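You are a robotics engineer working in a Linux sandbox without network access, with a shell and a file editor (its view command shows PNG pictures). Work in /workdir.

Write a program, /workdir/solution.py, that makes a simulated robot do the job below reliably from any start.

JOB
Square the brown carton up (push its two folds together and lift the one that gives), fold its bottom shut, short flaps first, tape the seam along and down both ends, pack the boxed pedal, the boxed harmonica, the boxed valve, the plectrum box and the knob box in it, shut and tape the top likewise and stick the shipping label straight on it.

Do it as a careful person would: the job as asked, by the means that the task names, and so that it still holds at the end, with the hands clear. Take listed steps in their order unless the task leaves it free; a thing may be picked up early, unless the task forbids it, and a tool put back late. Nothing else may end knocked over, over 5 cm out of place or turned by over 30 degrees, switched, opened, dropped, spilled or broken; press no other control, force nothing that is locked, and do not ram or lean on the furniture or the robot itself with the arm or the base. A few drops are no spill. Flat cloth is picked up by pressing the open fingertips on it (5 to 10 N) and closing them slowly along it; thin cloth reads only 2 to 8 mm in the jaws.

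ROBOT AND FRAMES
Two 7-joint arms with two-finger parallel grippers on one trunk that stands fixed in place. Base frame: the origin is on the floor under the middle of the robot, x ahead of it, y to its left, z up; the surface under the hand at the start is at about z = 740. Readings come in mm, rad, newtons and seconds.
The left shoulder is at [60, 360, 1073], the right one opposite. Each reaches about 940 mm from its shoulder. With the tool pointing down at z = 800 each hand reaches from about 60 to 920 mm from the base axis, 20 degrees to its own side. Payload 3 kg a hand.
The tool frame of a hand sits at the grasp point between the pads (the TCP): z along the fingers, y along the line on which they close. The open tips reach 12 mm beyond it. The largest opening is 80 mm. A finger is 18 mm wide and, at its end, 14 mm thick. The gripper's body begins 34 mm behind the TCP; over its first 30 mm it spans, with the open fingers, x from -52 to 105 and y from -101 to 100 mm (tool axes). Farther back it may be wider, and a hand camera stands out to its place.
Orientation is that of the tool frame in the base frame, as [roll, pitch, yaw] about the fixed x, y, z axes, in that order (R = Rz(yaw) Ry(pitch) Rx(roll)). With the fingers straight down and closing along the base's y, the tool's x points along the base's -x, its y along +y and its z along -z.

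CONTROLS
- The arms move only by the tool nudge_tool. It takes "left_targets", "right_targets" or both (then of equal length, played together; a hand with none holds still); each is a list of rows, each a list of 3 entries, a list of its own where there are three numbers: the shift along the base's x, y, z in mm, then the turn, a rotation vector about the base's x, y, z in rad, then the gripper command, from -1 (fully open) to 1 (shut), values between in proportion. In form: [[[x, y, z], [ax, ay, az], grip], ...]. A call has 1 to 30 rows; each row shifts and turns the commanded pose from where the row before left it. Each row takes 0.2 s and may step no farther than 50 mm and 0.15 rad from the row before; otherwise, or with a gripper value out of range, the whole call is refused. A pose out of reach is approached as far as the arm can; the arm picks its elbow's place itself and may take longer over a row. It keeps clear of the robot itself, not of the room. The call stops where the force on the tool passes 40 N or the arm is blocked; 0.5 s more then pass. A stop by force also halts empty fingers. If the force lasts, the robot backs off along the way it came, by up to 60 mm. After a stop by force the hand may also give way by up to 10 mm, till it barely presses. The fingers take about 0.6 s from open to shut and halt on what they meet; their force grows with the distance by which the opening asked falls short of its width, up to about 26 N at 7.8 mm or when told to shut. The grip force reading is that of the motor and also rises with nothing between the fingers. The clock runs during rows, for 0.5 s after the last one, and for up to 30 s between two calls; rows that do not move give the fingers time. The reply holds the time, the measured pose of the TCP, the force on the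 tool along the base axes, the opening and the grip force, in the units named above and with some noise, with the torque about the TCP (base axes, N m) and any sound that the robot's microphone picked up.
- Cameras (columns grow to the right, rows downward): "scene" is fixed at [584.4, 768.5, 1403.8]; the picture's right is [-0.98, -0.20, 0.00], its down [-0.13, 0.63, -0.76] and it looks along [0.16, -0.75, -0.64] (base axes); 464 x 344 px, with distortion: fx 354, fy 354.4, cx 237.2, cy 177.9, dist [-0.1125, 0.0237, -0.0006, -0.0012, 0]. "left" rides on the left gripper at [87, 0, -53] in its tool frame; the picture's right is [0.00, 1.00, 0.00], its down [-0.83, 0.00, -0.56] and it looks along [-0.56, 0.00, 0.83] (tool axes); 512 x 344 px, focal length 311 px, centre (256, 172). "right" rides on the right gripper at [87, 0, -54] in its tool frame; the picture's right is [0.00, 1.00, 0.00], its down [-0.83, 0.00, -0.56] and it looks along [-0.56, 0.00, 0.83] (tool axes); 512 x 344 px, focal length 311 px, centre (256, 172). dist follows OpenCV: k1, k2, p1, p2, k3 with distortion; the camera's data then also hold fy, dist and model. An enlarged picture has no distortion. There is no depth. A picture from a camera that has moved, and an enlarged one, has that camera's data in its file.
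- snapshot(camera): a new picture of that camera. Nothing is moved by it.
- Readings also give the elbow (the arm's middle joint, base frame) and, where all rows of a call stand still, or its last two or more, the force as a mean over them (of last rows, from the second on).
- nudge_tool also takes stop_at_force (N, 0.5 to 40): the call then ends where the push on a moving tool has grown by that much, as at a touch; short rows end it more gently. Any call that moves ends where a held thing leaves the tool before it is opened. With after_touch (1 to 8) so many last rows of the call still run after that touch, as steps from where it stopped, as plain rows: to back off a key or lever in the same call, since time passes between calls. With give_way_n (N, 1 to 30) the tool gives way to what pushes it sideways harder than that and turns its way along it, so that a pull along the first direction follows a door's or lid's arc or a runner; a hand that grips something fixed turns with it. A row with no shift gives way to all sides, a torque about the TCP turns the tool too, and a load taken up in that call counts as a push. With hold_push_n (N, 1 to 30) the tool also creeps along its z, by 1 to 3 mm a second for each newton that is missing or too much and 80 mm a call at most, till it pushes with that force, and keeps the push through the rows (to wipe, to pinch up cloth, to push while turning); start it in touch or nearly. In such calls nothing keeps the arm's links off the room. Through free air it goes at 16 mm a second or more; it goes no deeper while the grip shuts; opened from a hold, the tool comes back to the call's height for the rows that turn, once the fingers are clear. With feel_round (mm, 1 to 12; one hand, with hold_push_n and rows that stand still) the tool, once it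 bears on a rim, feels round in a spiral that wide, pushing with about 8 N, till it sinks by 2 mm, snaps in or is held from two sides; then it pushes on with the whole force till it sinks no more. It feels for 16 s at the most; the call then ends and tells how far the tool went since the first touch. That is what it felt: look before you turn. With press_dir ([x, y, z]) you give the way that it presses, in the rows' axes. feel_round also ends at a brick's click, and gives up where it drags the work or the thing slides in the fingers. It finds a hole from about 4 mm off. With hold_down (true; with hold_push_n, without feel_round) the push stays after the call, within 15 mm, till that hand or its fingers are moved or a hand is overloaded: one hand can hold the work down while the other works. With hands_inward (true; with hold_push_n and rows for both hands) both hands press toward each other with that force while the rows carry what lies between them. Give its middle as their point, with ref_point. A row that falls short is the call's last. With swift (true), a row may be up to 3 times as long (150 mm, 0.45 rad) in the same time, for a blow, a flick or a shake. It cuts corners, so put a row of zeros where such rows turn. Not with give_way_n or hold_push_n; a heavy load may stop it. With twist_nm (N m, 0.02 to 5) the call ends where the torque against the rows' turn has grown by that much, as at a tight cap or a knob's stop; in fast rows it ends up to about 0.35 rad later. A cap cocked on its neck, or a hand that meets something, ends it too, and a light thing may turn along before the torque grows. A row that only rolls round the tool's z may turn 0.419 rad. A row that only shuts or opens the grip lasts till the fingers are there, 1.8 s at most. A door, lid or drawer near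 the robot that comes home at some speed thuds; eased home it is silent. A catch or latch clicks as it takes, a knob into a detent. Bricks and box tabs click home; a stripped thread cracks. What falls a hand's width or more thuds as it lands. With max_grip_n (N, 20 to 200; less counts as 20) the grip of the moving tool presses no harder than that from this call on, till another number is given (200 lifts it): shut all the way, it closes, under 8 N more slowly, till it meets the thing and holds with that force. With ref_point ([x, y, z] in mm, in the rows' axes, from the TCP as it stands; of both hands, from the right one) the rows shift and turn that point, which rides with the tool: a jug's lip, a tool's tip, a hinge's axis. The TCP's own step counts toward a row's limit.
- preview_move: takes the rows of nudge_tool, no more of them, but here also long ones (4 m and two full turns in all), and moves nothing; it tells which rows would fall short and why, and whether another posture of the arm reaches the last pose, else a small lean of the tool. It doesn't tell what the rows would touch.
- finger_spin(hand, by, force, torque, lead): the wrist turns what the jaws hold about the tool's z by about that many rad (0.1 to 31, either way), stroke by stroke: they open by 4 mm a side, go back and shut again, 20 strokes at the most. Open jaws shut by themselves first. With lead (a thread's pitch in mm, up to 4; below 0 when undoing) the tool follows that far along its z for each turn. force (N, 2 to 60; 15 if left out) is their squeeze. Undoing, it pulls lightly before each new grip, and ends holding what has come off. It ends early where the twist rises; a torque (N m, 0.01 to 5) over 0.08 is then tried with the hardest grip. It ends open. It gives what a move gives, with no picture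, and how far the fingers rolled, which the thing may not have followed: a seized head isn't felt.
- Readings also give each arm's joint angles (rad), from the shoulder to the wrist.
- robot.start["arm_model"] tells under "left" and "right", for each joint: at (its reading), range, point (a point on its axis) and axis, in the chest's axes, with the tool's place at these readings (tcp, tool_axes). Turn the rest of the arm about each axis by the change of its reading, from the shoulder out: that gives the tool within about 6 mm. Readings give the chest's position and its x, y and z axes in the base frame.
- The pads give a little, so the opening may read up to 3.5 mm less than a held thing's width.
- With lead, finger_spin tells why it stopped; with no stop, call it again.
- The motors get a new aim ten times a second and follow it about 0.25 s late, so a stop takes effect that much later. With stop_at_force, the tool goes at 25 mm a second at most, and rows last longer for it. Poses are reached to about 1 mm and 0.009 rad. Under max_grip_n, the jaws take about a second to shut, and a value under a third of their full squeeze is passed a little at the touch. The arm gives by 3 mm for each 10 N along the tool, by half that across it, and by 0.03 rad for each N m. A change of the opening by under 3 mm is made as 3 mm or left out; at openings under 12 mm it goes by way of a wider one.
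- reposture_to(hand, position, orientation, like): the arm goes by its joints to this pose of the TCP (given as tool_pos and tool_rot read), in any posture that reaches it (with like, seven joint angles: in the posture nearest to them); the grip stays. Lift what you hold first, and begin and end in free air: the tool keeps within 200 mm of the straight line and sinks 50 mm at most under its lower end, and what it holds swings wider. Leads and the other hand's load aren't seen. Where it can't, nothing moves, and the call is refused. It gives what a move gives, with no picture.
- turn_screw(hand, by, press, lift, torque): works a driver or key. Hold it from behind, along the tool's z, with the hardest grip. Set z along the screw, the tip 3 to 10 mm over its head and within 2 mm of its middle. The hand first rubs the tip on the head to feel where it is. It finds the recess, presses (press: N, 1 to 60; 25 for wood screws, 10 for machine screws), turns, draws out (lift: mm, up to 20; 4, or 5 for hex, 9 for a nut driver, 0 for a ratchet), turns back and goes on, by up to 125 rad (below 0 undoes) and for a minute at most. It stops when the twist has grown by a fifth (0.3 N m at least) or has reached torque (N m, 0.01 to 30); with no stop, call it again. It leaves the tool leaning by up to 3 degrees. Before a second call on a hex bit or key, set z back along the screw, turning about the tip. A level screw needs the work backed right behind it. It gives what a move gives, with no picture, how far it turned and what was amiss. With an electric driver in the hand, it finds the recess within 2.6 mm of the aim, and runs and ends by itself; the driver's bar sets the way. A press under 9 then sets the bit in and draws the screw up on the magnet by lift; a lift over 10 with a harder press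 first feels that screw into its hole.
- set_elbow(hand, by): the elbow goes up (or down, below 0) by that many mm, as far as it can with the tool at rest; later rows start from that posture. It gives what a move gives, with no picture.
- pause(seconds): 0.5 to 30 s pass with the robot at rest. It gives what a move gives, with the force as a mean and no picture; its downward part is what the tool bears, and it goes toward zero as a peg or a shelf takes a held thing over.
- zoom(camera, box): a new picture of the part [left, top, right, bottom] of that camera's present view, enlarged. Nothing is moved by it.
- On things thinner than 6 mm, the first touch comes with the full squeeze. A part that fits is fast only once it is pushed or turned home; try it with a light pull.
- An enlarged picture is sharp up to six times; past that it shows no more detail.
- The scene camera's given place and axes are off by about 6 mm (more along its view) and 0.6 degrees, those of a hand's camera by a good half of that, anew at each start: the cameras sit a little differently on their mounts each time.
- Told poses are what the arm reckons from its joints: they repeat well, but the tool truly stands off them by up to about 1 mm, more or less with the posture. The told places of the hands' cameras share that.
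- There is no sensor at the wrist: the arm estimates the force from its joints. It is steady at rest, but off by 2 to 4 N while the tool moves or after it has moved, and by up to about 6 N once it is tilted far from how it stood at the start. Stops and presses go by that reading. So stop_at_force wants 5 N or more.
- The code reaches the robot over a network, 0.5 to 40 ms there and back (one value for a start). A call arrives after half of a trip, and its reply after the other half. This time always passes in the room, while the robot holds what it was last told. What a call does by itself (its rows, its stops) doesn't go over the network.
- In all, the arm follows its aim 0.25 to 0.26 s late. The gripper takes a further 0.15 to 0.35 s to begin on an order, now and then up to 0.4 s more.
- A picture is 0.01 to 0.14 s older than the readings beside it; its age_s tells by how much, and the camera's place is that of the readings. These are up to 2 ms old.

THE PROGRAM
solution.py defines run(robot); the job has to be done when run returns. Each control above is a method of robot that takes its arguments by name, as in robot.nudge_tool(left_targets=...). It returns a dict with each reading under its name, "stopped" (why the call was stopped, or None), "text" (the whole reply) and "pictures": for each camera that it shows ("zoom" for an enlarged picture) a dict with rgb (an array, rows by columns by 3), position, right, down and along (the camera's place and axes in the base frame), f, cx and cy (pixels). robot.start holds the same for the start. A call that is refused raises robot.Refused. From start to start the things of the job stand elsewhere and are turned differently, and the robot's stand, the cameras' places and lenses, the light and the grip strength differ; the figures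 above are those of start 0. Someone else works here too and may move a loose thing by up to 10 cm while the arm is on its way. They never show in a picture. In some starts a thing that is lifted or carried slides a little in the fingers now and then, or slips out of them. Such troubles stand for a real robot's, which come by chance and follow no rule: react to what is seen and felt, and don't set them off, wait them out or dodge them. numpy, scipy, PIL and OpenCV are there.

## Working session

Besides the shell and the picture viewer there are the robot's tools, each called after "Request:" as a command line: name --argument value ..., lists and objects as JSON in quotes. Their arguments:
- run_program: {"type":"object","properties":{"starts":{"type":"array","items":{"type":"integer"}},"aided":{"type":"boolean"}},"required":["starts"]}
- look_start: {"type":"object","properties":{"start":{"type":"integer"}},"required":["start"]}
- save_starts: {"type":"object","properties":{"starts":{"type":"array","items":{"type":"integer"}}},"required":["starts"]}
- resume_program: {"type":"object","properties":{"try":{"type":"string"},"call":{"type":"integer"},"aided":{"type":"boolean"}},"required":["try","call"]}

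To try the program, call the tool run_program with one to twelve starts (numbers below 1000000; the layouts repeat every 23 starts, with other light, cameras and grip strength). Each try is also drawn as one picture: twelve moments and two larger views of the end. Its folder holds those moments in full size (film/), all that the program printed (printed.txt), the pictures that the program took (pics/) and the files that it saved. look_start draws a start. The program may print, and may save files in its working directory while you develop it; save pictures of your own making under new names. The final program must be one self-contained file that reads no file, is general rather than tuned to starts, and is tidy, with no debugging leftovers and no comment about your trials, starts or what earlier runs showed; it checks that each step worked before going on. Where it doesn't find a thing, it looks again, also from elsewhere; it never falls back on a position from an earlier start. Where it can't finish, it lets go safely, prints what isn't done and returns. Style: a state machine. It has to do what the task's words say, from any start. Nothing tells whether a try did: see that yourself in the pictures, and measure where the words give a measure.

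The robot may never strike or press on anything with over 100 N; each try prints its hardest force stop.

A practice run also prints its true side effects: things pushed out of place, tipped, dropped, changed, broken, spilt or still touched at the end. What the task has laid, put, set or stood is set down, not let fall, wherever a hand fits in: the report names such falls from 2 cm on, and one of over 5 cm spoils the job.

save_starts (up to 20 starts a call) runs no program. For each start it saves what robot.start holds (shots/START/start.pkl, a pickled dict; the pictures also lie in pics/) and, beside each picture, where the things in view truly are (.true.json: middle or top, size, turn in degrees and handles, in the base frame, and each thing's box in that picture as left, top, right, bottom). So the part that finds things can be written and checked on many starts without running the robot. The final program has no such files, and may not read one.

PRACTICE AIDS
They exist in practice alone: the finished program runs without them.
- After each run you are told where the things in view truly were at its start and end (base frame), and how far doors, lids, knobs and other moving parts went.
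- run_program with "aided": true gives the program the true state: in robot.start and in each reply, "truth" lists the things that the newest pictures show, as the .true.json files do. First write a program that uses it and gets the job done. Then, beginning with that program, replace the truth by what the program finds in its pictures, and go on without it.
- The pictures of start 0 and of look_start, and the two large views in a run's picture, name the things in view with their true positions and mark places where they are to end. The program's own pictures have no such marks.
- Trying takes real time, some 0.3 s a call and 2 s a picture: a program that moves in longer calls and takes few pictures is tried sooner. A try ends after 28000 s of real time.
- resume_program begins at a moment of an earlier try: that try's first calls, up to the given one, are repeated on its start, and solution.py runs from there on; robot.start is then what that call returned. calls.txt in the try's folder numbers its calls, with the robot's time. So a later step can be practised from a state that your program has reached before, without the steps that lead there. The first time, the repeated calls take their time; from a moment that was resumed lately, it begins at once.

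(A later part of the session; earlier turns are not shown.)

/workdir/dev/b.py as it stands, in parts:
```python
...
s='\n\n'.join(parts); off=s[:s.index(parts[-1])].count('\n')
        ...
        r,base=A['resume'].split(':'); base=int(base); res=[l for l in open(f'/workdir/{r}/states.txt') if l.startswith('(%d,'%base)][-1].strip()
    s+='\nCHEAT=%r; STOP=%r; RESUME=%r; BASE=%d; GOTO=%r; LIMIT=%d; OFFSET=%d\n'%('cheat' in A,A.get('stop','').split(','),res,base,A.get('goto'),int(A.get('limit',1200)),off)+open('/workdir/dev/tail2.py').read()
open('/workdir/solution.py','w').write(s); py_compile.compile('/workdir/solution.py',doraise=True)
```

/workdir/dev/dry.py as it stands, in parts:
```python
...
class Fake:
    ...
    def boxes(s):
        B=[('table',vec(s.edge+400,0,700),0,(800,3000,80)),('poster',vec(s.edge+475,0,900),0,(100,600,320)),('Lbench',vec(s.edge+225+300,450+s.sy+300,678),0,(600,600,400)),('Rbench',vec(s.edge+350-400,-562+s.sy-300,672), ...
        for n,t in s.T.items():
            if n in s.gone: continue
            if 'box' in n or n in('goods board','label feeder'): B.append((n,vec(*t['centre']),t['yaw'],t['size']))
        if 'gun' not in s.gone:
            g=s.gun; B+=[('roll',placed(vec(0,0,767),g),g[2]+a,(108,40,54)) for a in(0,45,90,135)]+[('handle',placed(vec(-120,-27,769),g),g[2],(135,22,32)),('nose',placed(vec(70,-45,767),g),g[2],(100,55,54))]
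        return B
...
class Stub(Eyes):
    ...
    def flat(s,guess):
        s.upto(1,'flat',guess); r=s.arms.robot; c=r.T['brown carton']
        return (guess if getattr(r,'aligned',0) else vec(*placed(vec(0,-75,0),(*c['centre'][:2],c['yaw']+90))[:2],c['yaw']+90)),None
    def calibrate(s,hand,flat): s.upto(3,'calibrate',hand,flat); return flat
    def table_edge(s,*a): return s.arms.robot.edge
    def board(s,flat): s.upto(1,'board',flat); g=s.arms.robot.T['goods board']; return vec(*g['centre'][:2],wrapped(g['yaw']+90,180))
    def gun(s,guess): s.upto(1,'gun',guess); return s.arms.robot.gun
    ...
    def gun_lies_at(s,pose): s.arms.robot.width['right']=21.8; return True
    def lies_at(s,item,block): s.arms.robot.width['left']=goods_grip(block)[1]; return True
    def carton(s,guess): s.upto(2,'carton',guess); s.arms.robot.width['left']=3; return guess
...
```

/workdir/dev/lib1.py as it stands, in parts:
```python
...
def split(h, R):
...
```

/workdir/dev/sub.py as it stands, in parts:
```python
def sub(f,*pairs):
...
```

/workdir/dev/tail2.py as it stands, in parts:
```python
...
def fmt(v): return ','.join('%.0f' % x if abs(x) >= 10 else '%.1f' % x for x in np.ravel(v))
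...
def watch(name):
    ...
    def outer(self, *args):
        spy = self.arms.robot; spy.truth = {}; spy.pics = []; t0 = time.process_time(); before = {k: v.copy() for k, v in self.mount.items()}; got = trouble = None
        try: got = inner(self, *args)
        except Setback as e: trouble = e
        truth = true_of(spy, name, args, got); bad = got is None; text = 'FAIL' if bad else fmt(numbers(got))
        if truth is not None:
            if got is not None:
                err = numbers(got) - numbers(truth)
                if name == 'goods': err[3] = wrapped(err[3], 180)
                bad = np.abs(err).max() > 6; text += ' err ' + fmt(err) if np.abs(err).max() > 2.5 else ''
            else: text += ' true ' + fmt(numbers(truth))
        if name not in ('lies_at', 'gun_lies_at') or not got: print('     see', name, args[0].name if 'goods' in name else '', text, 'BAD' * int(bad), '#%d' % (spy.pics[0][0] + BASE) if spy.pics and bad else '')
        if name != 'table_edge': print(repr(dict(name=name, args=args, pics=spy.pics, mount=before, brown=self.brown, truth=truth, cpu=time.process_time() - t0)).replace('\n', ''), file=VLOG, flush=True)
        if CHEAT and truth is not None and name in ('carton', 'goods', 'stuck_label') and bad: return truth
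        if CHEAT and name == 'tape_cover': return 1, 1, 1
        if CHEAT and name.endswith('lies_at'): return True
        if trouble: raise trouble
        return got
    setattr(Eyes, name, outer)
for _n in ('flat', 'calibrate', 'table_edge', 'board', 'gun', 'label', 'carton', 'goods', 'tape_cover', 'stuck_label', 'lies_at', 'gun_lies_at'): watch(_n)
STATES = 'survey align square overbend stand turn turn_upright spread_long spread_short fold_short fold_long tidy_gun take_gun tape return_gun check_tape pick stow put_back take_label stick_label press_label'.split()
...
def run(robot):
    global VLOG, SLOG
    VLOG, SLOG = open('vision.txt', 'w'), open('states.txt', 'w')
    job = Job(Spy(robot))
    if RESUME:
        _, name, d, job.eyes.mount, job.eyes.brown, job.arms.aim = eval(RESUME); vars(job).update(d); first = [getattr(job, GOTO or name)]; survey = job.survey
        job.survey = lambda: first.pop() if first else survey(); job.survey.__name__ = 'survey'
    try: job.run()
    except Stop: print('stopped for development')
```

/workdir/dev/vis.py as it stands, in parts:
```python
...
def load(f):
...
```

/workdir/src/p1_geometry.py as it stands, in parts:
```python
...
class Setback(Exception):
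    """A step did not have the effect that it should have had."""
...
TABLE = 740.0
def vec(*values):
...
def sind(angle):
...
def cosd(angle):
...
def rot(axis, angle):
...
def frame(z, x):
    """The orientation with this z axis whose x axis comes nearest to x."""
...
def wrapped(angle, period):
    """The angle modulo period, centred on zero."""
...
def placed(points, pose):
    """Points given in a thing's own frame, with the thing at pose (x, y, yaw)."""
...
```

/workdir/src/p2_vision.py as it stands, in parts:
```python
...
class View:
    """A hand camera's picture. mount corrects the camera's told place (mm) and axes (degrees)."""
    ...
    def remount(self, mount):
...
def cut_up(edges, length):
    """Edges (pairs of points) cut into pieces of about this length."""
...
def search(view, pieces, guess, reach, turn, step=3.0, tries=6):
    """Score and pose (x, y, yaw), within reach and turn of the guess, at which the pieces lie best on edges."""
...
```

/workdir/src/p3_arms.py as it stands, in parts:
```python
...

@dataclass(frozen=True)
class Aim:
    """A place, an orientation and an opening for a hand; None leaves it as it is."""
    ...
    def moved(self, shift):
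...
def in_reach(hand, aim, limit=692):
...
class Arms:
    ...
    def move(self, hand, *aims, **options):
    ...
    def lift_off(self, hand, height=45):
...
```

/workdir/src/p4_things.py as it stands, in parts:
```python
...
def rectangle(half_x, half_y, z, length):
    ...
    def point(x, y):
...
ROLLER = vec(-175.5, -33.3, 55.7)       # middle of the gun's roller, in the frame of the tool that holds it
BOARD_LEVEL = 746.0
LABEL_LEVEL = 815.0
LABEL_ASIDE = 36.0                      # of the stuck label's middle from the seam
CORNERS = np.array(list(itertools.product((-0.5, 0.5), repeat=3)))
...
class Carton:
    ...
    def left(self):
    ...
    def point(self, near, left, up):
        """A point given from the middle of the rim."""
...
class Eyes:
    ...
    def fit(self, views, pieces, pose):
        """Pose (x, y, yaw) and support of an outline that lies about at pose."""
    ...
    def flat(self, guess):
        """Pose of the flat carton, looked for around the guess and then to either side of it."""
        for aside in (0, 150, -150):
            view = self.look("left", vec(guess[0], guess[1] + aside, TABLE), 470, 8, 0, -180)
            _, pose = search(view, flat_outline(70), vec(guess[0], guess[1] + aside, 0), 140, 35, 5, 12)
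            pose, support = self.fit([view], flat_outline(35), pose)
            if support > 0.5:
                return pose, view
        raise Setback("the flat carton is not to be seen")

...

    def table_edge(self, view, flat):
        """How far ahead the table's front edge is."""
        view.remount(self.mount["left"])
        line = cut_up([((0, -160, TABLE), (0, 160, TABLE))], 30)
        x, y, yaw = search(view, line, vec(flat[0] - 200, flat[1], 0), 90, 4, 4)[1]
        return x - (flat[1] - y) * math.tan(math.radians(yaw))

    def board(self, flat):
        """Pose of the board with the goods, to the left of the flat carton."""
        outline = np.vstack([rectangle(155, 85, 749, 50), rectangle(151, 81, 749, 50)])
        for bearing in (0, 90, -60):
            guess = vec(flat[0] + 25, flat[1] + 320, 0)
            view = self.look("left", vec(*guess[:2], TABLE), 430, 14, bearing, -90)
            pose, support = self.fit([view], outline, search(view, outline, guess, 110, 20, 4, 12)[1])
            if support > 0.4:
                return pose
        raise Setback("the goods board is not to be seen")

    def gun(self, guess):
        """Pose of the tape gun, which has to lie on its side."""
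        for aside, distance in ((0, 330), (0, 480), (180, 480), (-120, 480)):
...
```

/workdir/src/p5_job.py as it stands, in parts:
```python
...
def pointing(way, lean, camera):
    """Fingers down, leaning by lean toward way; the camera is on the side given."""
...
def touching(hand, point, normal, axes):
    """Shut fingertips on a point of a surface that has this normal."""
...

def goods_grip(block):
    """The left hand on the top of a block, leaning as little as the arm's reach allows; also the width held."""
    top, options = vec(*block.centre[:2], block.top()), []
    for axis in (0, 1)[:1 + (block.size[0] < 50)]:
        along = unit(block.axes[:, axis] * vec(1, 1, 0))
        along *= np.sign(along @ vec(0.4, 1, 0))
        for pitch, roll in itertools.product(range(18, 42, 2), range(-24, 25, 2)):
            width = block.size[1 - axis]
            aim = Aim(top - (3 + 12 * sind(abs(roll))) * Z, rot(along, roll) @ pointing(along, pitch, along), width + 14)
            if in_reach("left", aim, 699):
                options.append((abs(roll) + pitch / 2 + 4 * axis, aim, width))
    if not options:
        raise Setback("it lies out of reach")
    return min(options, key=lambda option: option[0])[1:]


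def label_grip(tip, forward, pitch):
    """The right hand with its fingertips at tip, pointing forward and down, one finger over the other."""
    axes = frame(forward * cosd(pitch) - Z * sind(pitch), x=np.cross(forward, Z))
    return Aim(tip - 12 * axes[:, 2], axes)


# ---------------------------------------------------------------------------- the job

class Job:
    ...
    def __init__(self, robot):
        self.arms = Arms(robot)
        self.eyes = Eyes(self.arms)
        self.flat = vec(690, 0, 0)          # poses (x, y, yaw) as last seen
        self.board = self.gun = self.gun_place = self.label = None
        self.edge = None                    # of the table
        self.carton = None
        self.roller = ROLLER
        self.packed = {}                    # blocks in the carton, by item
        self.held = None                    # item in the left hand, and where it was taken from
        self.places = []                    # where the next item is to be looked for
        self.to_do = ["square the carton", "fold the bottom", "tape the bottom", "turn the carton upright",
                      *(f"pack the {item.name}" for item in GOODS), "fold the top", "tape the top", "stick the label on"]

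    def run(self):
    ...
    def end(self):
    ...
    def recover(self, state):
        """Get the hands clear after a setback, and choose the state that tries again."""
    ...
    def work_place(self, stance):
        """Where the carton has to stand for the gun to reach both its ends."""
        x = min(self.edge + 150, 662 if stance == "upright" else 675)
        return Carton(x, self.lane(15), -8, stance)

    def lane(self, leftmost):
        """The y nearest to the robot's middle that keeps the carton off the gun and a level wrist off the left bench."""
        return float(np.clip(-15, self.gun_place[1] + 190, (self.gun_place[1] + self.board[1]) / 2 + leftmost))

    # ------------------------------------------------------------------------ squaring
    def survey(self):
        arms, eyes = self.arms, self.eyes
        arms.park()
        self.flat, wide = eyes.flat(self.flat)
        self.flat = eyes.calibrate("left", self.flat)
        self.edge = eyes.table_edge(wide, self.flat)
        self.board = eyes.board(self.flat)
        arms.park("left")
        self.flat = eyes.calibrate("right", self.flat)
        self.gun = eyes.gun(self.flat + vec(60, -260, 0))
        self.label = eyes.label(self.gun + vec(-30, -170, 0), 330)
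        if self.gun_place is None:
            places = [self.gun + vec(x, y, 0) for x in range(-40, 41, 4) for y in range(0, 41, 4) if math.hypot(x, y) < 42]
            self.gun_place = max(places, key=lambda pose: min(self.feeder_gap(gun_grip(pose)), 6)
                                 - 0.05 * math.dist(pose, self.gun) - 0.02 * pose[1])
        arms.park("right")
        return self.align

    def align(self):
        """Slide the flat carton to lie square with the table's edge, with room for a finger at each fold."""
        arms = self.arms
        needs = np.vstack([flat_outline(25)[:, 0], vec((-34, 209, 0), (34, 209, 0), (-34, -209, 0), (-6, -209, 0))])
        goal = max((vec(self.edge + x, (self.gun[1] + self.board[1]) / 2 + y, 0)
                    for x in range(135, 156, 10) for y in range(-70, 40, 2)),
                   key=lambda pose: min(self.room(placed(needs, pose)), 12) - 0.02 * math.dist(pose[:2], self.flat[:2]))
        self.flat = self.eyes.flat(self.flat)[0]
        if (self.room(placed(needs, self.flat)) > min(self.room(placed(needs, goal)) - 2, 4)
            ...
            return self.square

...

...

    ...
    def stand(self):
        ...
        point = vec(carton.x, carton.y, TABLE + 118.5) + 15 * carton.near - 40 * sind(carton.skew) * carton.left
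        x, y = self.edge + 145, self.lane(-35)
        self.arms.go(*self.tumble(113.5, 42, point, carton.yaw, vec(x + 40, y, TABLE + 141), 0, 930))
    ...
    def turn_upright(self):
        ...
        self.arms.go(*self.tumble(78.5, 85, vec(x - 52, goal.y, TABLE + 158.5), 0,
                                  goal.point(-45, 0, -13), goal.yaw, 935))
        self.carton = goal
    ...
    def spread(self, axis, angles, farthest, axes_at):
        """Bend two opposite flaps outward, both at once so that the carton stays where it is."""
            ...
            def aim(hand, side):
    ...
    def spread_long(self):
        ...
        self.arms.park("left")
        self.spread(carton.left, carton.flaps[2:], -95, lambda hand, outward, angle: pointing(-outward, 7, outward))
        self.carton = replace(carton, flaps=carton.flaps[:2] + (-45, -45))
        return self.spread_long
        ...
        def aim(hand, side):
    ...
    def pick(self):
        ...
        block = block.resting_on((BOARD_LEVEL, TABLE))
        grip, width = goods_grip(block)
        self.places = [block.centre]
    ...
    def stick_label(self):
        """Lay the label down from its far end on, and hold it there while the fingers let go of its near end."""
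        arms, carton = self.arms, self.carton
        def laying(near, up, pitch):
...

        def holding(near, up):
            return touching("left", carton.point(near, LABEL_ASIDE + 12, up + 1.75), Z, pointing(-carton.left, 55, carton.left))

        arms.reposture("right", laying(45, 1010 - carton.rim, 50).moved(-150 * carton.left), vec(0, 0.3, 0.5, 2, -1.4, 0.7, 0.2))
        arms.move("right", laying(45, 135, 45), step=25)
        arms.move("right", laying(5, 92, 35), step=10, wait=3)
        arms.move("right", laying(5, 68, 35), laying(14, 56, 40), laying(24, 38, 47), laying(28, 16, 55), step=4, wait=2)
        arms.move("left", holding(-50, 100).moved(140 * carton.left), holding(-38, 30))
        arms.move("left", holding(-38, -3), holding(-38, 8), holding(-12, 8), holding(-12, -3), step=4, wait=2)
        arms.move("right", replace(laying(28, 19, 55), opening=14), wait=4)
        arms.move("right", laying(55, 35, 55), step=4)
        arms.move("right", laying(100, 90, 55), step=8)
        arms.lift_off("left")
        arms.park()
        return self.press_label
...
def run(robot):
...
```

```bash
cd /workdir && cat dev/e29.py dev/e30.py dev/e31.py | cut -c1-260; cat runs/057*/printed.txt | cut -c1-250 | tail -30; ls runs/060_start0 runs/060_start0/pics
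```

```text
def heard(rep): return [l[:90] for l in rep['text'].split('\n') if not l.startswith(('left', 'right', 'chest', 'time', 'stops'))]
def lab(b, name, P, rep=None):
    b.truth = {}; p = b.snap('scene'); H, W = p['rgb'].shape[:2]; half = 36
    d = V(*P) - p['position']; u = p['cx'] + p['f'] * (d @ p['right']) / (d @ p['along']); v = p['cy'] + p['f'] * (d @ p['down']) / (d @ p['along'])
    b.snap('scene', name, [int(u - half), int(v - half * H / W), int(u + half), int(v + half * H / W)])
    l = b.truth.get('shipping label'); print(name, l and (l['centre'], l['yaw'], l['tilt'], l['foot_top_z']), 'F', b.F('right').round(), b.last['right_opening'], rep and heard(rep))
def tipped(tip, A, p):
    R = frame(A * cosd(p) - Z * sind(p), x=np.cross(A, Z)); return tip - 12 * R[:, 2], R
def run(robot):
    b = Bot(robot); k = Box(671.5, -12, 8, 843)
    tip = V(717 + 19, -450, 815.5)
    b.go(left=(V(500, 300, 1000), DOWN), right=tipped(tip - 60 * X + 80 * Z, X, 45) + (40,))
    b.go(right=tipped(tip - 60 * X, X, 45)); b.go(right=tipped(tip, X, 45), step=10); lab(b, 'a', tip + 20 * X)
    rep = b.grip('right', 0, tail=4); lab(b, 'b', tip + 20 * X, rep)
    rep = b.go(right=tipped(tip + V(-5, 0, 20), X, 45), step=5); lab(b, 'c', tip + 20 * X, rep)
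    rep = b.go(right=tipped(tip + V(-10, 0, 60), X, 45), step=8); lab(b, 'd', tip + 20 * X + 30 * Z, rep)
    rep = b.go(right=tipped(tip + V(-20, 0, 130), X, 45), step=8); lab(b, 'e', tip + 20 * X + 90 * Z, rep)
    rep = b.go(right=tipped(k.P(45, 36, 130), -k.T, 45), step=25, tail=3); lab(b, 'f', k.P(10, 36, 100), rep)
    b.snap('right', 'g')
def heard(rep): return [l[:90] for l in rep['text'].split('\n') if not l.startswith(('left', 'right', 'chest', 'time', 'stops'))]
def lab(b, name, P, rep=None):
    b.truth = {}; p = b.snap('scene'); H, W = p['rgb'].shape[:2]; half = 36
    d = V(*P) - p['position']; u = p['cx'] + p['f'] * (d @ p['right']) / (d @ p['along']); v = p['cy'] + p['f'] * (d @ p['down']) / (d @ p['along'])
    b.snap('scene', name, [int(u - half), int(v - half * H / W), int(u + half), int(v + half * H / W)])
    l = b.truth.get('shipping label'); print(name, l and (l['centre'], l['yaw'], l['tilt'], l['foot_top_z']), 'F', b.F('right').round(), b.last['right_opening'], rep and heard(rep))
def tipped(tip, A, p):
    R = frame(A * cosd(p) - Z * sind(p), x=np.cross(A, Z)); return tip - 12 * R[:, 2], R
def run(robot):
    b = Bot(robot); k = Box(671.5, -12, 8, 843); m = 36
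    def at(t, h, p): return tipped(k.P(t, m, h + 1.75), -k.T, p)
    b.go(right=at(5, 90, 35), step=10, tail=3); lab(b, 'a', k.P(0, m, 30))
    for n, w in zip('bcde', ((5, 66, 35), (14, 54, 40), (24, 36, 47), (28, 14, 55))):
        rep = b.go(right=at(*w), step=4, tail=2); lab(b, n, k.P(0, m, 20), rep)
    RL = frame(-Z * cosd(55) - k.M * sind(55), x=k.M)
    def press(t, h): return k.P(t, m + 12, h + 1.75) - RL @ V(-9, 0, 12), RL, 0
    b.go(left=[(k.P(-60, 200, 120), RL, 0), press(-42, 30)]); b.go(left=press(-42, -3), step=4, tail=2, say=True)
    b.go(left=[press(-42, 8), press(-12, 8), press(-12, -3)], step=4, tail=2, say=True); lab(b, 'f', k.P(0, m, 20))
    rep = b.go(right=at(28, 18, 55) + (14,), tail=4); lab(b, 'g', k.P(0, m, 20), rep)
    rep = b.go(right=at(55, 35, 55), step=4); lab(b, 'h', k.P(0, m, 20), rep)
    rep = b.go(right=at(100, 90, 55), step=8); b.by('right', -200 * k.M)
    b.go(left=[press(-12, 8), press(38, 25), press(38, -3)], step=4, tail=2, say=True)
    b.go(left=[press(38, 20), (k.P(0, 250, 150),)]); lab(b, 'i', k.P(0, m, 20))
def shot(b, h, name):
    b.go(**{h: (None,)}, tail=2); rep = b.r.snapshot(camera=h); b.note(rep)
    pickle.dump(dict(pic=rep['pictures'][h], truth=rep.get('truth'), hand=h, pos=b.pos(h), R=b.R(h)), open(name + '.pkl', 'wb'))
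def view(h, target, dist, az, tilt, yaw):
    d = V(-cosd(az) * sind(tilt), sind(az) * sind(tilt), cosd(tilt))
    return cam_pose(V(*target) + dist * d, target, rot(Z, yaw) @ X)
def run(robot):
    b = Bot(robot); PARK = {h: (V(480, 380 * s, 1080), DOWN) for h, s in SG}
    b.go(**PARK)
    for h, s in SG:
        b.go(**{h: view(h, (700, -20, 740), 470, 0, 8, -180 * s)}); shot(b, h, h + '_wide')
        if type(b.r).__name__ == 'Fake': b.truth.update(pickle.load(open('/workdir/dev/layouts.pkl', 'rb'))[0])
        c = b.truth['brown carton']; o = V(*c['centre'][:2], 745) + rot(Z, c['yaw'] + 90) @ Y * -75
        b.go(**{h: view(h, o, 350, 0, 0, -180 * s)}); shot(b, h, h + '_c180')
        b.go(**{h: view(h, o, 400, 70 * s, 25, -90 * s)}); shot(b, h, h + '_c90')
        b.go(**{h: view(h, o - 30 * X, 380, 0, 32, 0)}); shot(b, h, h + '_c0')
        b.go(**{h: view(h, o + V(20, 310 * s, 15), 400, 0, 12, -90 * s)}); shot(b, h, h + '_side')
        if h == 'right':
            for n, d, dx in (('red tape gun', 270, 0), ('shipping label', 200, 0)):
                if n in b.truth: b.go(right=view(h, V(*b.truth[n]['centre']) + dx * X, d, 0, 15, 90)); shot(b, h, n.split()[-1])
        else:
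            for n in ('boxed pedal', 'boxed valve', 'knob box'):
                if n in b.truth: b.go(left=view(h, b.truth[n]['centre'], 200, 60, 20, -90)); shot(b, h, n.split()[-1] if 'boxed' in n else 'knob')
        b.go(**{h: PARK[h]})
a ([699.0, 20.0, 904.0], -98.0, 47, [865.0, 944.0]) F [-1.  1. -4.] 0.4 None
b ([700.0, 20.0, 882.0], -98.0, 44, [844.0, 921.0]) F [-1.  0. -2.] 0.4 []
c ([697.0, 20.0, 877.0], -98.0, 35, [844.0, 909.0]) F [ 1.  1. -2.] 0.4 []
d ([690.0, 22.0, 868.0], -98.0, 24, [844.0, 892.0]) F [ 0.  1. -2.] 0.4 []
e ([689.0, 22.0, 860.0], -98.0, 0, [844.0, 876.0]) F [-0. -0.  5.] 0.4 []
t782 l p[726.  44. 859.] e19 F[ 0.  2. 39.] o0.0 
t786 l p[696.  47. 859.] e19 F[-1.  1. 38.] o0.0 
f ([689.0, 22.0, 860.0], -98.0, 0, [844.0, 876.0]) F [ 4. -1.  2.] 0.4 None
g ([686.0, 23.0, 857.0], -98.0, 0, [844.0, 870.0]) F [-1. -1. -3.] 14.4 []
h ([681.0, 23.0, 848.0], -98.0, 0, [844.0, 851.0]) F [ 1. -1. -4.] 14.4 []
t801 l p[648.  53. 860.] e0 F[0. 2. 4.] o10.0 stopped in row 25 (left hand): the force on the tool passed its limit at 43 N (the reading
ERR stopped in row 25 (left hand): the force on the tool passed its limit at 43 N (the readings are from after the stop); the commanded pose is now the measured one
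runs/060_start0:
b.pkl
calls.txt
film
film.png
pics
printed.txt
solution.py

runs/060_start0/pics:
000_left.json
000_left.png
000_right.json
000_right.png
000_scene.json
000_scene.png
005_left.json
005_left.png
009_left.json
009_left.png
013_left.json
013_left.png
018_right.json
018_right.png
022_right.json
022_right.png
026_right.json
026_right.png
```

```bash
cd /workdir && ls shots/16 shots/16/pics; python3 - <<'E'
import pickle,numpy as np
L=pickle.load(open('dev/layouts.pkl','rb'))
for i in (0,6,13,16,21,9):
    print(i,[(n.split()[-1] if 'boxed' in n else n[:4],np.round(t['centre']).astype(int).tolist(),round(t['yaw'])) for n,t in L[i].items() if 'box' in n])
print(L[16].keys())
E
python3 dev/mont.py tmp/m.png 2 2 shots/16/pics/000_scene.png shots/13/pics/000_scene.png shots/16/pics/000_left.png shots/16/pics/000_right.png
```

```text
shots/16:
pics
start.pkl

shots/16/pics:
000_left.json
000_left.png
000_left.true.json
000_right.json
000_right.png
000_right.true.json
000_scene.json
000_scene.png
000_scene.true.json
0 [('pedal', [875, 295, 764], -90), ('harmonica', [795, 295, 757], -90), ('valve', [725, 295, 759], -90), ('plec', [655, 337, 756], -90), ('knob', [655, 253, 758], -90)]
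6 [('pedal', [645, 253, 764], 89), ('harmonica', [725, 251, 757], 89), ('valve', [795, 249, 759], 89), ('plec', [864, 205, 756], 89), ('knob', [866, 289, 758], 89)]
13 [('pedal', [681, 239, 764], 97), ('harmonica', [760, 248, 757], 97), ('valve', [830, 257, 759], 97), ('plec', [904, 224, 756], 97), ('knob', [894, 307, 758], 97)]
16 [('pedal', [866, 195, 764], -92), ('harmonica', [786, 199, 757], -92), ('valve', [716, 202, 759], -92), ('plec', [648, 247, 756], -92), ('knob', [644, 163, 758], -92)]
21 [('pedal', [842, 182, 764], -90), ('harmonica', [762, 182, 757], -90), ('valve', [692, 183, 759], -90), ('plec', [622, 226, 756], -90), ('knob', [621, 142, 758], -90)]
9 [('pedal', [851, 386, 764], -94), ('harmonica', [772, 391, 757], -94), ('valve', [702, 396, 759], -94), ('plec', [635, 442, 756], -94), ('knob', [629, 358, 758], -94)]
dict_keys(['brown carton', 'boxed pedal', 'brown carton inside', 'boxed harmonica', 'boxed valve', 'plectrum box', 'knob box', 'shipping label', 'brown carton back bottom flap', 'brown carton back wall', 'brown carton front bottom flap', 'brown carton left bottom flap', 'brown carton left wall', 'brown carton back top flap', 'brown carton front top flap', 'brown carton left top flap', 'red tape gun', 'goods board'])
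```

View /workdir/tmp/m.png

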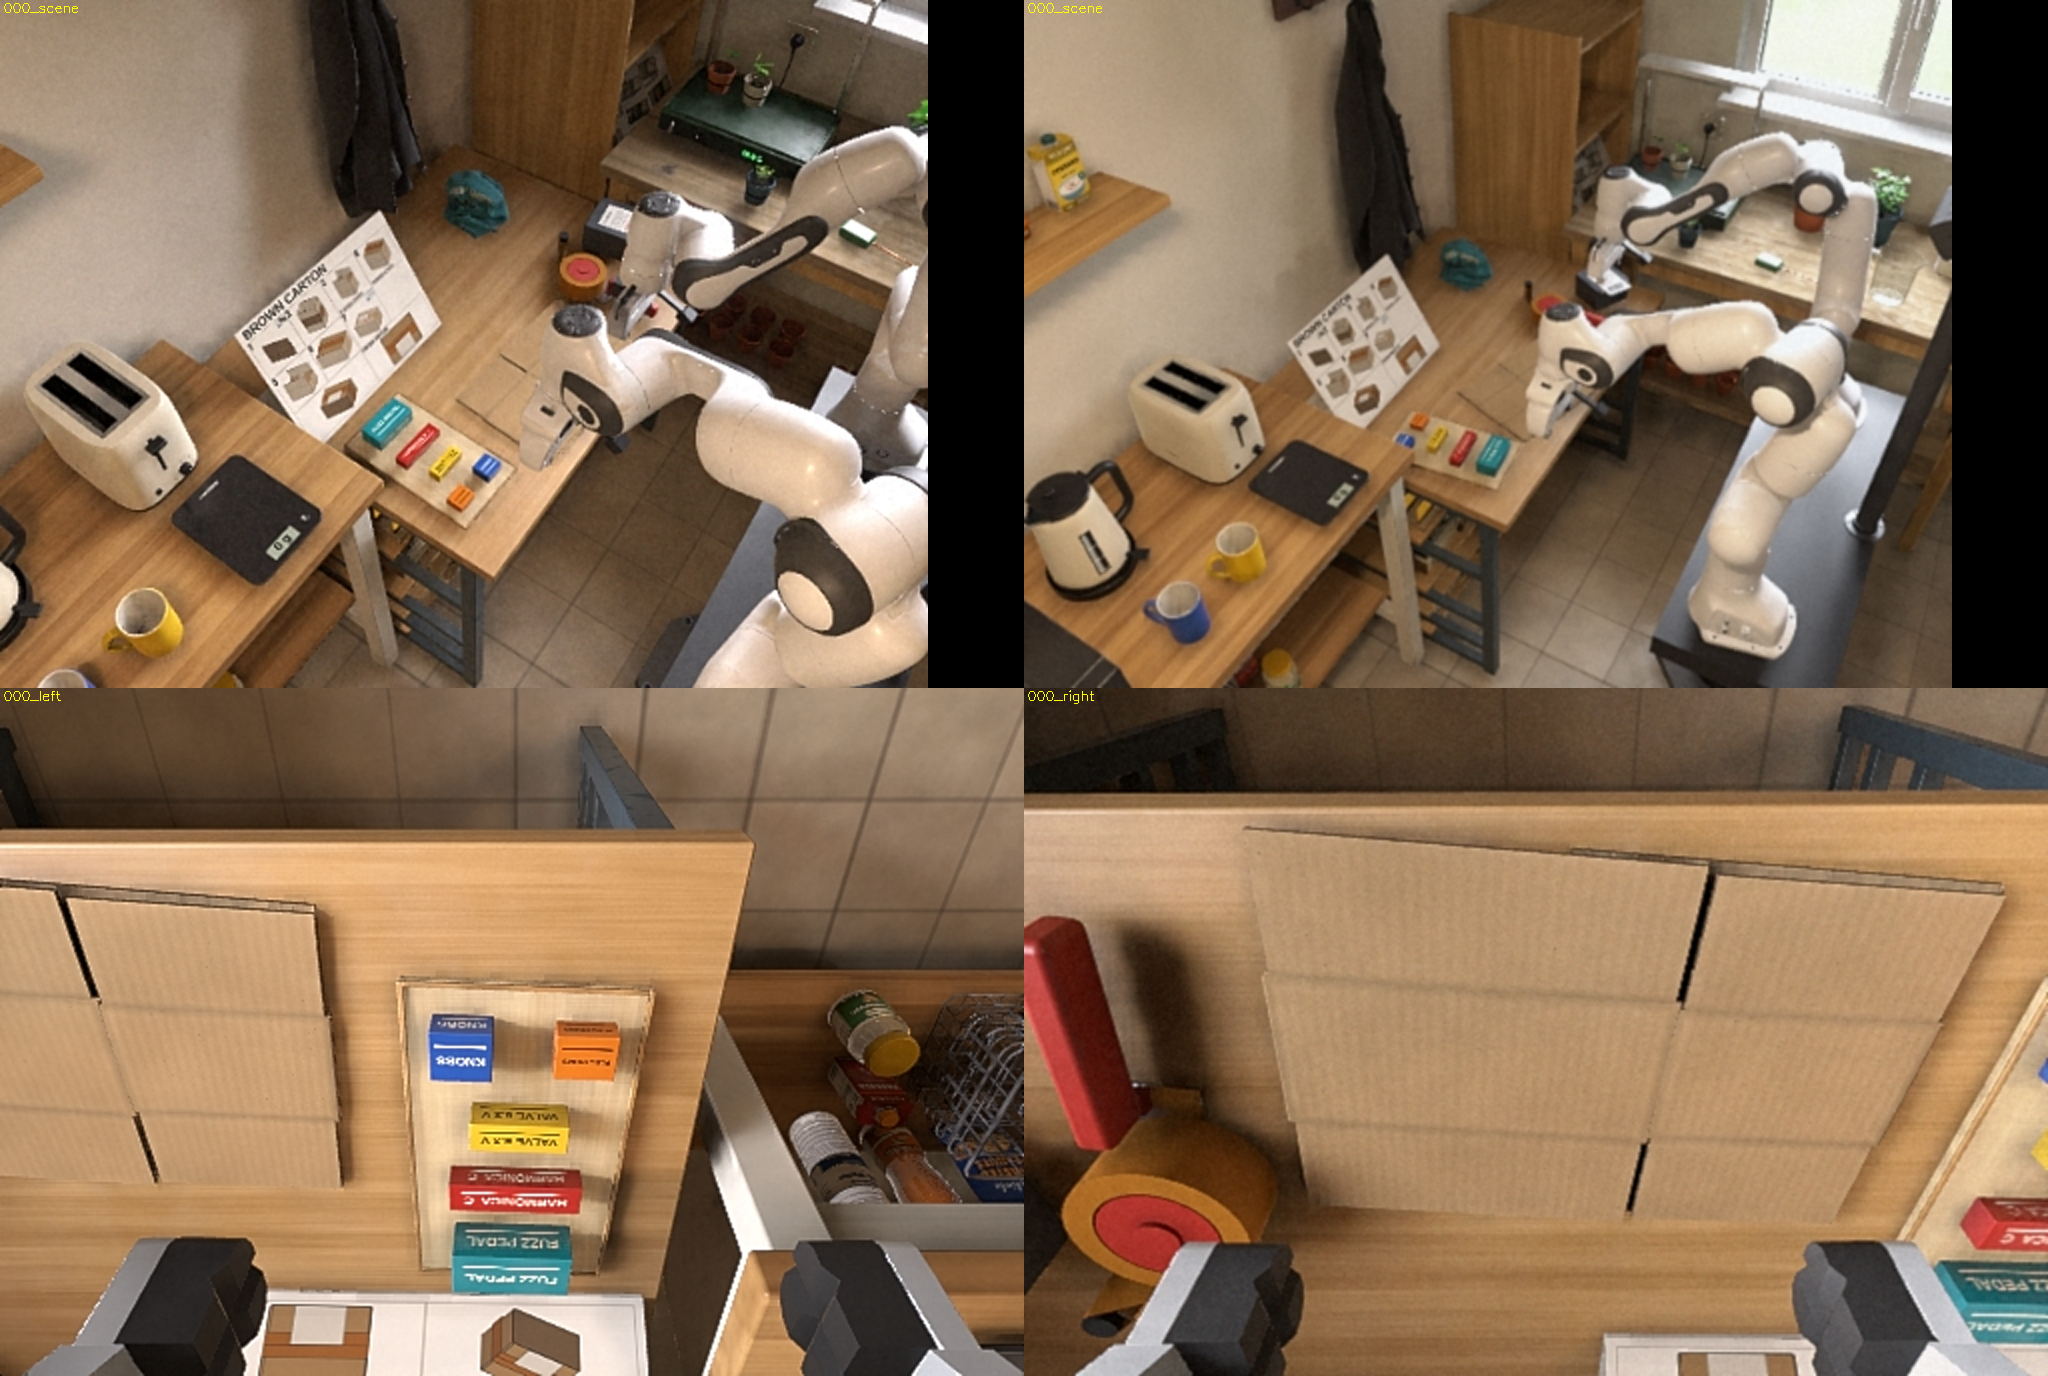

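```bash
cd /workdir && python3 - <<'E'
import pickle,numpy as np,cv2
def ray(i,u,v):
    p=pickle.load(open(f'shots/{i}/start.pkl','rb'))['pictures']['scene']
    K=np.array([[p['f'],0,p['cx']],[0,p.get('fy',p['f']),p['cy']],[0,0,1]]); x,y=cv2.undistortPoints(np.array([[[u,v]]],float),K,np.array(p['dist']))[0,0]
    return np.array(p['position']),x*np.array(p['right'])+y*np.array(p['down'])+np.array(p['along'])
for i,b,t,tl,e in ((16,(441,325),(380,211),(235,335),(494,576)),(13,(1439-1024,343),(1388-1024,255),(1287-1024,347),(1505-1024,527))):
    o,d=ray(i,b[0]/2,b[1]/2); B=o+d*(740-o[2])/d[2]
    o,d=ray(i,t[0]/2,t[1]/2); T=o+d*(B[1]-o[1])/d[1]
    o,d=ray(i,tl[0]/2,tl[1]/2); TL=o+d*(T[2]-o[2])/d[2]
    o,d=ray(i,e[0]/2,e[1]/2); E=o+d*(740-o[2])/d[2]
    print(i,B.round(),T.round(),TL.round(),'table corner',E.round())
E
```

```text
16 [943. -97. 740.] [1091.  -97. 1004.] [1098.  318. 1004.] table corner [507. 333. 740.]
13 [1016.  -42.  740.] [1165.  -42.  987.] [1154.  385.  987.] table corner [544. 420. 740.]
```

```bash
cd /workdir && Q="spread_long fold_short" END=fold_long python3 dev/dry.py 16 2>&1 | cut -c1-220; python3 - <<'E'
import pickle
L=pickle.load(open('/workdir/dev/layouts.pkl','rb')); print(L[0]['red tape gun'])
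E
grep -n "def splay_long" -A14 dev/lib3.py; grep -n "def fold_short2" -A16 dev/lib3.py
```

```text
spread_long l [ 618.  -39. 1181.] [ 0.8  0.5 -0.1  1.  -0.3  1.7 -0.9]
spread_long l [ 527.   35. 1129.] [ 0.7 -0.1 -0.1  2.1  0.   1.  -0.1]
spread_long l [ 500.  420. 1080.] [ 0.3 -0.4 -0.5  2.4 -0.2  1.1  0. ]
spread_long l [ 668.  -18. 1051.] [ 0.7  0.5 -0.2  1.4  0.3  1.2 -1.3] r [ 652. -134. 1051.] [ 0.7  0.3 -0.4  1.8  0.2  1.  -1.2]
spread_long l [668. -18. 991.] [ 0.7  0.6 -0.2  1.5  0.3  1.1 -1.3] r [ 652. -134.  991.] [ 0.7  0.3 -0.3  1.9  0.3  0.9 -1.3]
spread_long l [679.  61. 926.] [ 0.6  0.6 -0.2  1.7  0.3  0.9 -1.5] r [ 641. -213.  926.] [ 0.6  0.3 -0.4  2.   0.3  0.8 -1.4]
spread_long l [677.  44. 984.] [ 0.7  0.5 -0.2  1.6  0.3  1.  -1.4] r [ 643. -196.  984.] [ 0.6  0.3 -0.4  2.   0.3  0.9 -1.4]
spread_long l [ 677.   44. 1054.] [ 0.7  0.5 -0.3  1.5  0.3  1.2 -1.4] r [ 643. -196. 1054.] [ 0.6  0.2 -0.4  1.9  0.2  1.  -1.3]
spread_long l [ 698.  193. 1094.] [ 0.5  0.3 -0.3  1.6  0.2  1.2 -1.6] r [ 622. -345. 1094.] [ 0.5  0.  -0.5  2.   0.1  1.1 -1.5]
spread_long r [ 500. -420. 1080.] [ 0.3 -0.3 -0.4  2.4 -0.2  1.1 -0. ]
spread_long l [ 618.  -39. 1181.] [ 0.9  0.6 -0.3  1.  -0.2  1.7 -0.9]
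spread_long l [ 527.   35. 1129.] [ 1.  -0.1 -0.4  2.1 -0.   1.  -0.1]
fold_short l [ 500.  420. 1080.] [ 0.6 -0.4 -0.6  2.4 -0.3  1.1  0.1]
fold_short l [ 522.  -57. 1049.] [ 0.4  0.2  0.4  1.9 -0.2  1.   0.7] r [ 797.  -96. 1050.] [ 0.5  0.8 -0.2  1.   0.2  1.2 -2.7]
fold_short l [522. -57. 979.] [ 0.4  0.3  0.4  1.9 -0.2  0.9  0.7] r [797. -96. 980.] [ 0.4  0.9 -0.2  1.   0.2  1.2 -2.7]
fold_short l [571. -63. 905.] [ 0.5  0.5  0.2  2.  -0.7  0.5  1.1] r [746. -88. 903.] [ 0.5  0.9 -0.2  1.1  0.2  1.3 -2.7]
fold_short l [571. -63. 905.] [ 0.5  0.5  0.2  2.  -0.7  0.5  1.1] r [746. -88. 903.] [ 0.5  0.9 -0.2  1.1  0.2  1.3 -2.7]
fold_short l [571. -63. 905.] [ 0.5  0.5  0.2  2.  -0.7  0.5  1.1] r [746. -88. 903.] [ 0.5  0.9 -0.2  1.1  0.2  1.3 -2.7]
fold_short l [571. -63. 905.] [ 0.5  0.5  0.2  2.  -0.7  0.5  1.1] r [746. -88. 903.] [ 0.5  0.9 -0.2  1.1  0.2  1.3 -2.7]
fold_short l [ 577.  -64. 1020.] [ 0.4  0.3  0.3  1.9 -0.5  0.7  0.9] r [ 740.  -87. 1019.] [ 0.5  0.8 -0.2  1.1  0.2  1.5 -2.7]
fold_short l [ 598.   84. 1050.] [ 0.2  0.   0.2  2.2 -0.3  0.6  0.5] r [ 719. -236. 1049.] [ 0.3  0.5 -0.2  1.4  0.2  1.4 -2.9]
fold_short r [ 500. -420. 1080.] [ 0.3 -0.3 -0.4  2.4 -0.2  1.1 -0. ]
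fold_short l [ 618.  -39. 1181.] [ 0.5  0.6  0.4  1.  -0.5  1.7 -0.8]
fold_short l [ 527.   35. 1129.] [ 0.2 -0.1  0.4  2.1  0.1  1.  -0.1]
{'name': 'red tape gun', 'centre': [770.0, -290.0, 769.0], 'size': [307.0, 125.0, 58.0], 'yaw': 0.0, 'tilt': 0, 'foot_top_z': [740.0, 798.0], 'handles': [[676.0, -307.0, 769.0]]}
26:def splay_long(b, k, far=-95):
27-    def splay(t, up=0): return {h: lean(h, k.flap(s * k.M, t, 62, -2) - 9 * s * k.M + (12 + up) * Z, frame(-Z - s * k.M * .12, x=s * k.M), 0) for h, s in SG}
28-    b.go(**{h: (k.P(0, 150 * s, 140), frame(-Z, x=s * k.M), 0) for h, s in SG})
29-    b.go(**splay(4, 50)); b.go(**splay(4))
30-    b.go(**both([splay(t) for t in np.linspace(-10, far, 9)]), step=8, say=True); b.r.pause(seconds=12)
31-    b.go(**splay(-60, 20), step=15); b.go(**splay(-60, 110), step=20)
32-def touch(h, k, n, t, r, R, side=1, shift=0):
33-    N = side * (n * cosd(t) + Z * sind(t))
34-    for _ in range(2):
35-        p = k.flap(n, t, r, 2 * side) - R @ V(9 * np.clip(-N @ R[:, 0] / .15, -1, 1), 0, 12) + shift
36-        R = lean(h, p, R)[1]
37-    return p, R, 0
38-def fold_short(b, k):
39-    def short(t, r=55, up=0):
40-        q = {'left': np.interp(t, (0, 60), (8, 22)), 'right': np.interp(t, (0, 60), (5, 10))}
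170:def fold_short2(b, k):
171-    def short(t, r=55, up=0):
172-        q = {'left': np.interp(t, (0, 60), (8, 22)), 'right': np.interp(t, (0, 60), (5, 10))}
173-        return {h: touch(h, k, s * k.T, t, r, frame(-Z * cosd(q[h]) - s * k.T * sind(q[h]), x=s * k.T), shift=up * Z) for h, s in SG}
174-    b.go(**both([short(t, 55 - max(0, t - 40) * .4) for t in range(0, 101, 10)] + [short(115, 31), short(130, 30), short(146, 29)]), step=6, say=True)
175-    goal = short(146, 29)
176-    for _ in range(3): b.go(**{h: (b.at(h) + goal[h][0] - b.pos(h),) for h in HANDS}, step=3, tail=5, say=True)
177-    b.r.pause(seconds=18); ang(b, 'short')
178-    b.go(**short(130, 31, 110), step=15)
179-    b.go(**{h: (b.at(h) + 150 * s * k.M + 30 * Z,) for h, s in SG})
```

```bash
cd /workdir && python3 - <<'E'
exec(open('dev/sub.py').read())
sub('src/p4_things.py',
('''    def table_edge(self, view, flat):
        """How far ahead the table's front edge is."""
        view.remount(self.mount["left"])
        line = cut_up([((0, -160, TABLE), (0, 160, TABLE))], 30)
        x, y, yaw = search(view, line, vec(flat[0] - 200, flat[1], 0), 90, 4, 4)[1]
        return x - (flat[1] - y) * math.tan(math.radians(yaw))

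    def board(self, flat):
        """Pose of the board with the goods, to the left of the flat carton."""
        outline = np.vstack([rectangle(155, 85, 749, 50), rectangle(151, 81, 749, 50)])
        for bearing in (0, 90, -60):
            guess = vec(flat[0] + 25, flat[1] + 320, 0)
            view = self.look("left", vec(*guess[:2], TABLE), 430, 14, bearing, -90)
            pose, support = self.fit([view], outline, search(view, outline, guess, 110, 20, 4, 12)[1])
            if support > 0.4:
                return pose
        raise Setback("the goods board is not to be seen")
''','''    def board(self, flat):
        """Pose of the board with the goods, to the left of the flat carton, and of the table's corner beside it."""
        rim = np.vstack([rectangle(155, 85, 749, 50), rectangle(151, 81, 749, 50)])
        edges = cut_up([((0, -4, TABLE), (0, -250, TABLE)), ((4, 0, TABLE), (190, 0, TABLE))], 25)
        for bearing in (0, 90, -60):
            guess = vec(flat[0] + 25, flat[1] + 320, 0)
            view = self.look("left", vec(*guess[:2], TABLE), 430, 14, bearing, -90)
            board, support = self.fit([view], rim, search(view, rim, guess, 110, 20, 4, 12)[1])
            corner, backing = self.fit([view], edges, search(view, edges, vec(board[0] - 200, board[1] + 150, 0), 70, 4, 4)[1])
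            if min(support, backing) > 0.4:
                return board, corner
        raise Setback("the goods board is not to be seen near the table's corner")
'''),
('''                return pose, view
        raise Setback("the flat carton is not to be seen")''','''                return pose
        raise Setback("the flat carton is not to be seen")'''))
sub('src/p5_job.py',
('''        self.flat, wide = eyes.flat(self.flat)
        self.flat = eyes.calibrate("left", self.flat)
        self.edge = eyes.table_edge(wide, self.flat)
        self.board = eyes.board(self.flat)
''','''        self.flat = eyes.calibrate("left", eyes.flat(self.flat))
        self.board, (self.edge, self.left_end, _) = eyes.board(self.flat)
'''),
("self.eyes.flat(self.flat)[0]","self.eyes.flat(self.flat)"),
("        self.edge = None                    # of the table\n","        self.edge = self.left_end = None    # of the table\n"),
("self.lane(15)","self.lane(78.5)"),("self.lane(-35)","self.lane(113.5)"),
('''    def lane(self, leftmost):
        """The y nearest to the robot's middle that keeps the carton off the gun and a level wrist off the left bench."""
        return float(np.clip(-15, self.gun_place[1] + 190, (self.gun_place[1] + self.board[1]) / 2 + leftmost))
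''','''    def lane(self, half):
        """Where along y a carton this wide keeps off the gun, and the wrist that clamps it off the bench on the left."""
        return float(np.clip(-15, self.gun_place[1] + 190, self.left_end - 340 - half))
'''),
("goal.point(-45, 0, -13), goal.yaw, 935","goal.point(-45, 0, -8), goal.yaw, 935"),
('''def goods_grip(block):
    """The left hand on the top of a block, leaning as little as the arm's reach allows; also the width held."""
''','''def goods_grip(block, bench):
    """The left hand on the top of a block, and the width held.

    It leans as little as the arm's reach allows, and the bench whose upper corner is given.
    """
'''),
('''            if in_reach("left", aim, 699):
                options.append((abs(roll) + pitch / 2 + 4 * axis, aim, width))
''','''            gap = ((aim.at + HAND @ aim.axes.T - bench) * vec(-1, -1, 1)).max(1).min()
            if in_reach("left", aim, 699):
                options.append((abs(roll) + pitch / 2 + 4 * axis + 3 * max(0, 15 - gap), aim, width))
'''),
("grip, width = goods_grip(block)","grip, width = goods_grip(block, vec(self.edge + 225, self.left_end, BENCH_LEVEL))"),
('''    """The right hand with its fingertips at tip, pointing forward and down, one finger over the other."""
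    axes = frame(forward * cosd(pitch) - Z * sind(pitch), x=np.cross(forward, Z))
''','''    """The right hand with its fingertips at tip, pointing forward and down, one finger over the other.

    It is slewed in the plane of its pads, which lifts its camera over the bench on the right.
    """
    axes = frame(forward * cosd(pitch) - Z * sind(pitch), x=np.cross(forward, Z)) @ rot(Y, 20)
'''),
('''        """Lay the label down from its far end on, and hold it there while the fingers let go of its near end."""''',
 '''        """Lay the label down from its far end on, press it, and draw the fingers off its near end."""'''),
('''        def holding(near, up):
            return touching("left", carton.point(near, LABEL_ASIDE + 12, up + 1.75), Z, pointing(-carton.left, 55, carton.left))

''',''),
('''        arms.move("left", holding(-50, 100).moved(140 * carton.left), holding(-38, 30))
        arms.move("left", holding(-38, -3), holding(-38, 8), holding(-12, 8), holding(-12, -3), step=4, wait=2)
''',''),
("laying(28, 16, 55), step=4, wait=2)","laying(27, 16, 59), step=4, wait=4)"),
("laying(28, 19, 55), opening=14","laying(27, 19, 59), opening=14"),
('''laying(55, 35, 55), step=4)
        arms.move("right", laying(100, 90, 55), step=8)
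        arms.lift_off("left")
''','''laying(55, 38, 55), step=4)
        arms.move("right", laying(100, 90, 55), step=8)
'''),
("self.spread(carton.left, carton.flaps[2:], -95, lambda hand, outward, angle: pointing(-outward, 7, outward))",
 "self.spread(carton.left, carton.flaps[2:], -95,\n                    lambda hand, outward, angle: pointing(-outward, np.interp(angle, (-40, 0), (7, 14)), outward))"))
sub('src/p4_things.py',("BOARD_LEVEL = 746.0\n","BOARD_LEVEL = 746.0\nBENCH_LEVEL = 880.0                     # of the benches at both ends of the table\n"))
sub('src/p3_arms.py',('''@dataclass(frozen=True)
class Aim:''','''# Corners of a gripper's body and of its camera, in the tool's frame.
HAND = vec(*itertools.product((-30, 30), (-101, 101), (-34, -100)), *itertools.product((72, 105), (-20, 20), (-52, -86)))


@dataclass(frozen=True)
class Aim:'''))
sub('dev/dry.py',
(",('poster',vec(s.edge+475,0,900),0,(100,600,320)),",",*[('poster',vec(s.edge+475+.57*k,215+s.sy,750+k),0,(100,430,20)) for k in range(0,260,20)],"),
("(*c['centre'][:2],c['yaw']+90))[:2],c['yaw']+90)),None","(*c['centre'][:2],c['yaw']+90))[:2],c['yaw']+90))"),
("    def table_edge(s,*a): return s.arms.robot.edge\n",""),
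("return vec(*g['centre'][:2],wrapped(g['yaw']+90,180))","return vec(*g['centre'][:2],wrapped(g['yaw']+90,180)),vec(s.arms.robot.edge,450+s.arms.robot.sy,0)"),
("goods_grip(block)[1]","goods_grip(block,vec(s.arms.robot.edge+225,450+s.arms.robot.sy,880))[1]"))
sub('dev/tail2.py',("'table_edge', 'board'","'board'"),
("        if name not in ('lies_at'","        if name == 'board' and got: text += ' corner ' + fmt(got[1])\n        if name not in ('lies_at'"),
("    try: job.run()","    if ONCE:\n        def recover(state): raise Stop\n        job.recover = recover\n    try: job.run()"))
sub('dev/b.py',("s+='\\nCHEAT","s+='\\nONCE=%r'%('once' in A)\n    s+='\\nCHEAT"))
E
cat > tmp/t6.py <<'E'
import glob,pickle,json,sys
for f in sorted(glob.glob('/workdir/src/p*.py')): exec(compile(open(f).read(),f,'exec'))
L=pickle.load(open('/workdir/dev/layouts.pkl','rb'))
class E(Eyes):
    def look(s,*a): return s.v
for i in (0,3,9,12):
    d=pickle.load(open(f'/workdir/runs/058_start{i}/left_side.pkl','rb')); e=E(None); e.v=View(d['pic'],np.zeros(6)); c=L[i]['brown carton']
    print(i,[p.round(1) for p in e.board(vec(*placed(vec(0,-75,0),(*c['centre'][:2],c['yaw']+90))[:2],0))])
E
python3 tmp/t6.py; (python3 dev/dry.py 0 13 9 > tmp/d1.txt 2>&1 & python3 dev/dry.py 16 19 21 > tmp/d2.txt 2>&1; wait); cat tmp/d1.txt tmp/d2.txt | grep -v "overbend\|tape:5"
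```

```text
0 [array([7.651e+02, 2.946e+02, 1.000e-01]), array([ 5.607e+02,  4.410e+02, -2.000e-01])]
3 [array([7.137e+02, 2.944e+02, 4.000e-01]), array([5.077e+02, 4.386e+02, 3.000e-01])]
9 [array([740.7, 390.1,  -3.2]), array([ 5.098e+02,  5.334e+02, -1.000e-01])]
12 [array([7.173e+02, 2.230e+02, 4.000e-01]), array([ 5.123e+02,  3.405e+02, -2.000e-01])]
== 0 edge 560 calls 403 pics 83 t 1058 rep 7 flat [715. -30.   0.] align align -1,10 -15,10 14,10 -1,-12 -1,33 
    fold_short fold_short:413 hands 38 link6/forearm
== 13 edge 560 calls 415 pics 86 t 1084 rep 7 flat [715. -68.   0.] align align shift[20. 28.  0.] -1,10 -15,10 14,10 -1,-12 -1,33 
    fold_short fold_short:413 hands 30 link6/forearm
    fold_long fold_long:438 hands 40 housing/housing
    pick pick:615 left-Lbench 14
    pick pick:615 left-goods board -4
    pick pick:615 left-plectrum box -2
    pick pick:615 left-table -0
    stow stow:655 left-Lbench 14
    stow stow:654 left-plectrum box -0
    stow stow:654 left-goods board 1
== 9 edge 510 calls 404 pics 83 t 1063 rep 8 flat [665.  80.   0.] align align -1,10 -15,10 14,10 -1,-12 -1,33 
    fold_short fold_short:413 hands 42 wrist/housing
    turn_upright tumble:288 right-roll -1
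== 16 edge 510 calls 405 pics 83 t 1059 rep 9 flat [ 655. -117.    0.] align align -1,10 -15,10 14,10 -1,-12 -1,33 
    fold_short fold_short:413 hands 26 link6/forearm
    take_label take_label:684 r [ 645. -574.  882.] err 0/0 SW 523 j5 0.00
    take_label take_label:685 right-Rbench 11
== 19 edge 560 calls 405 pics 83 t 1061 rep 9 flat [715.  32.   0.] align align -1,10 -15,10 14,10 -1,-12 -1,33 
    fold_short fold_short:413 hands 39 link6/forearm
    take_label take_label:684 right-Rbench 5
== 21 edge 510 calls 406 pics 83 t 1060 rep 10 flat [ 665. -124.    0.] align align -1,10 -15,10 14,10 -1,-12 -1,33 
    fold_short fold_short:413 hands 29 link6/forearm
    spread_short spread:353 hands 40 body/forearm
    take_label take_label:684 right-Rbench 9
```

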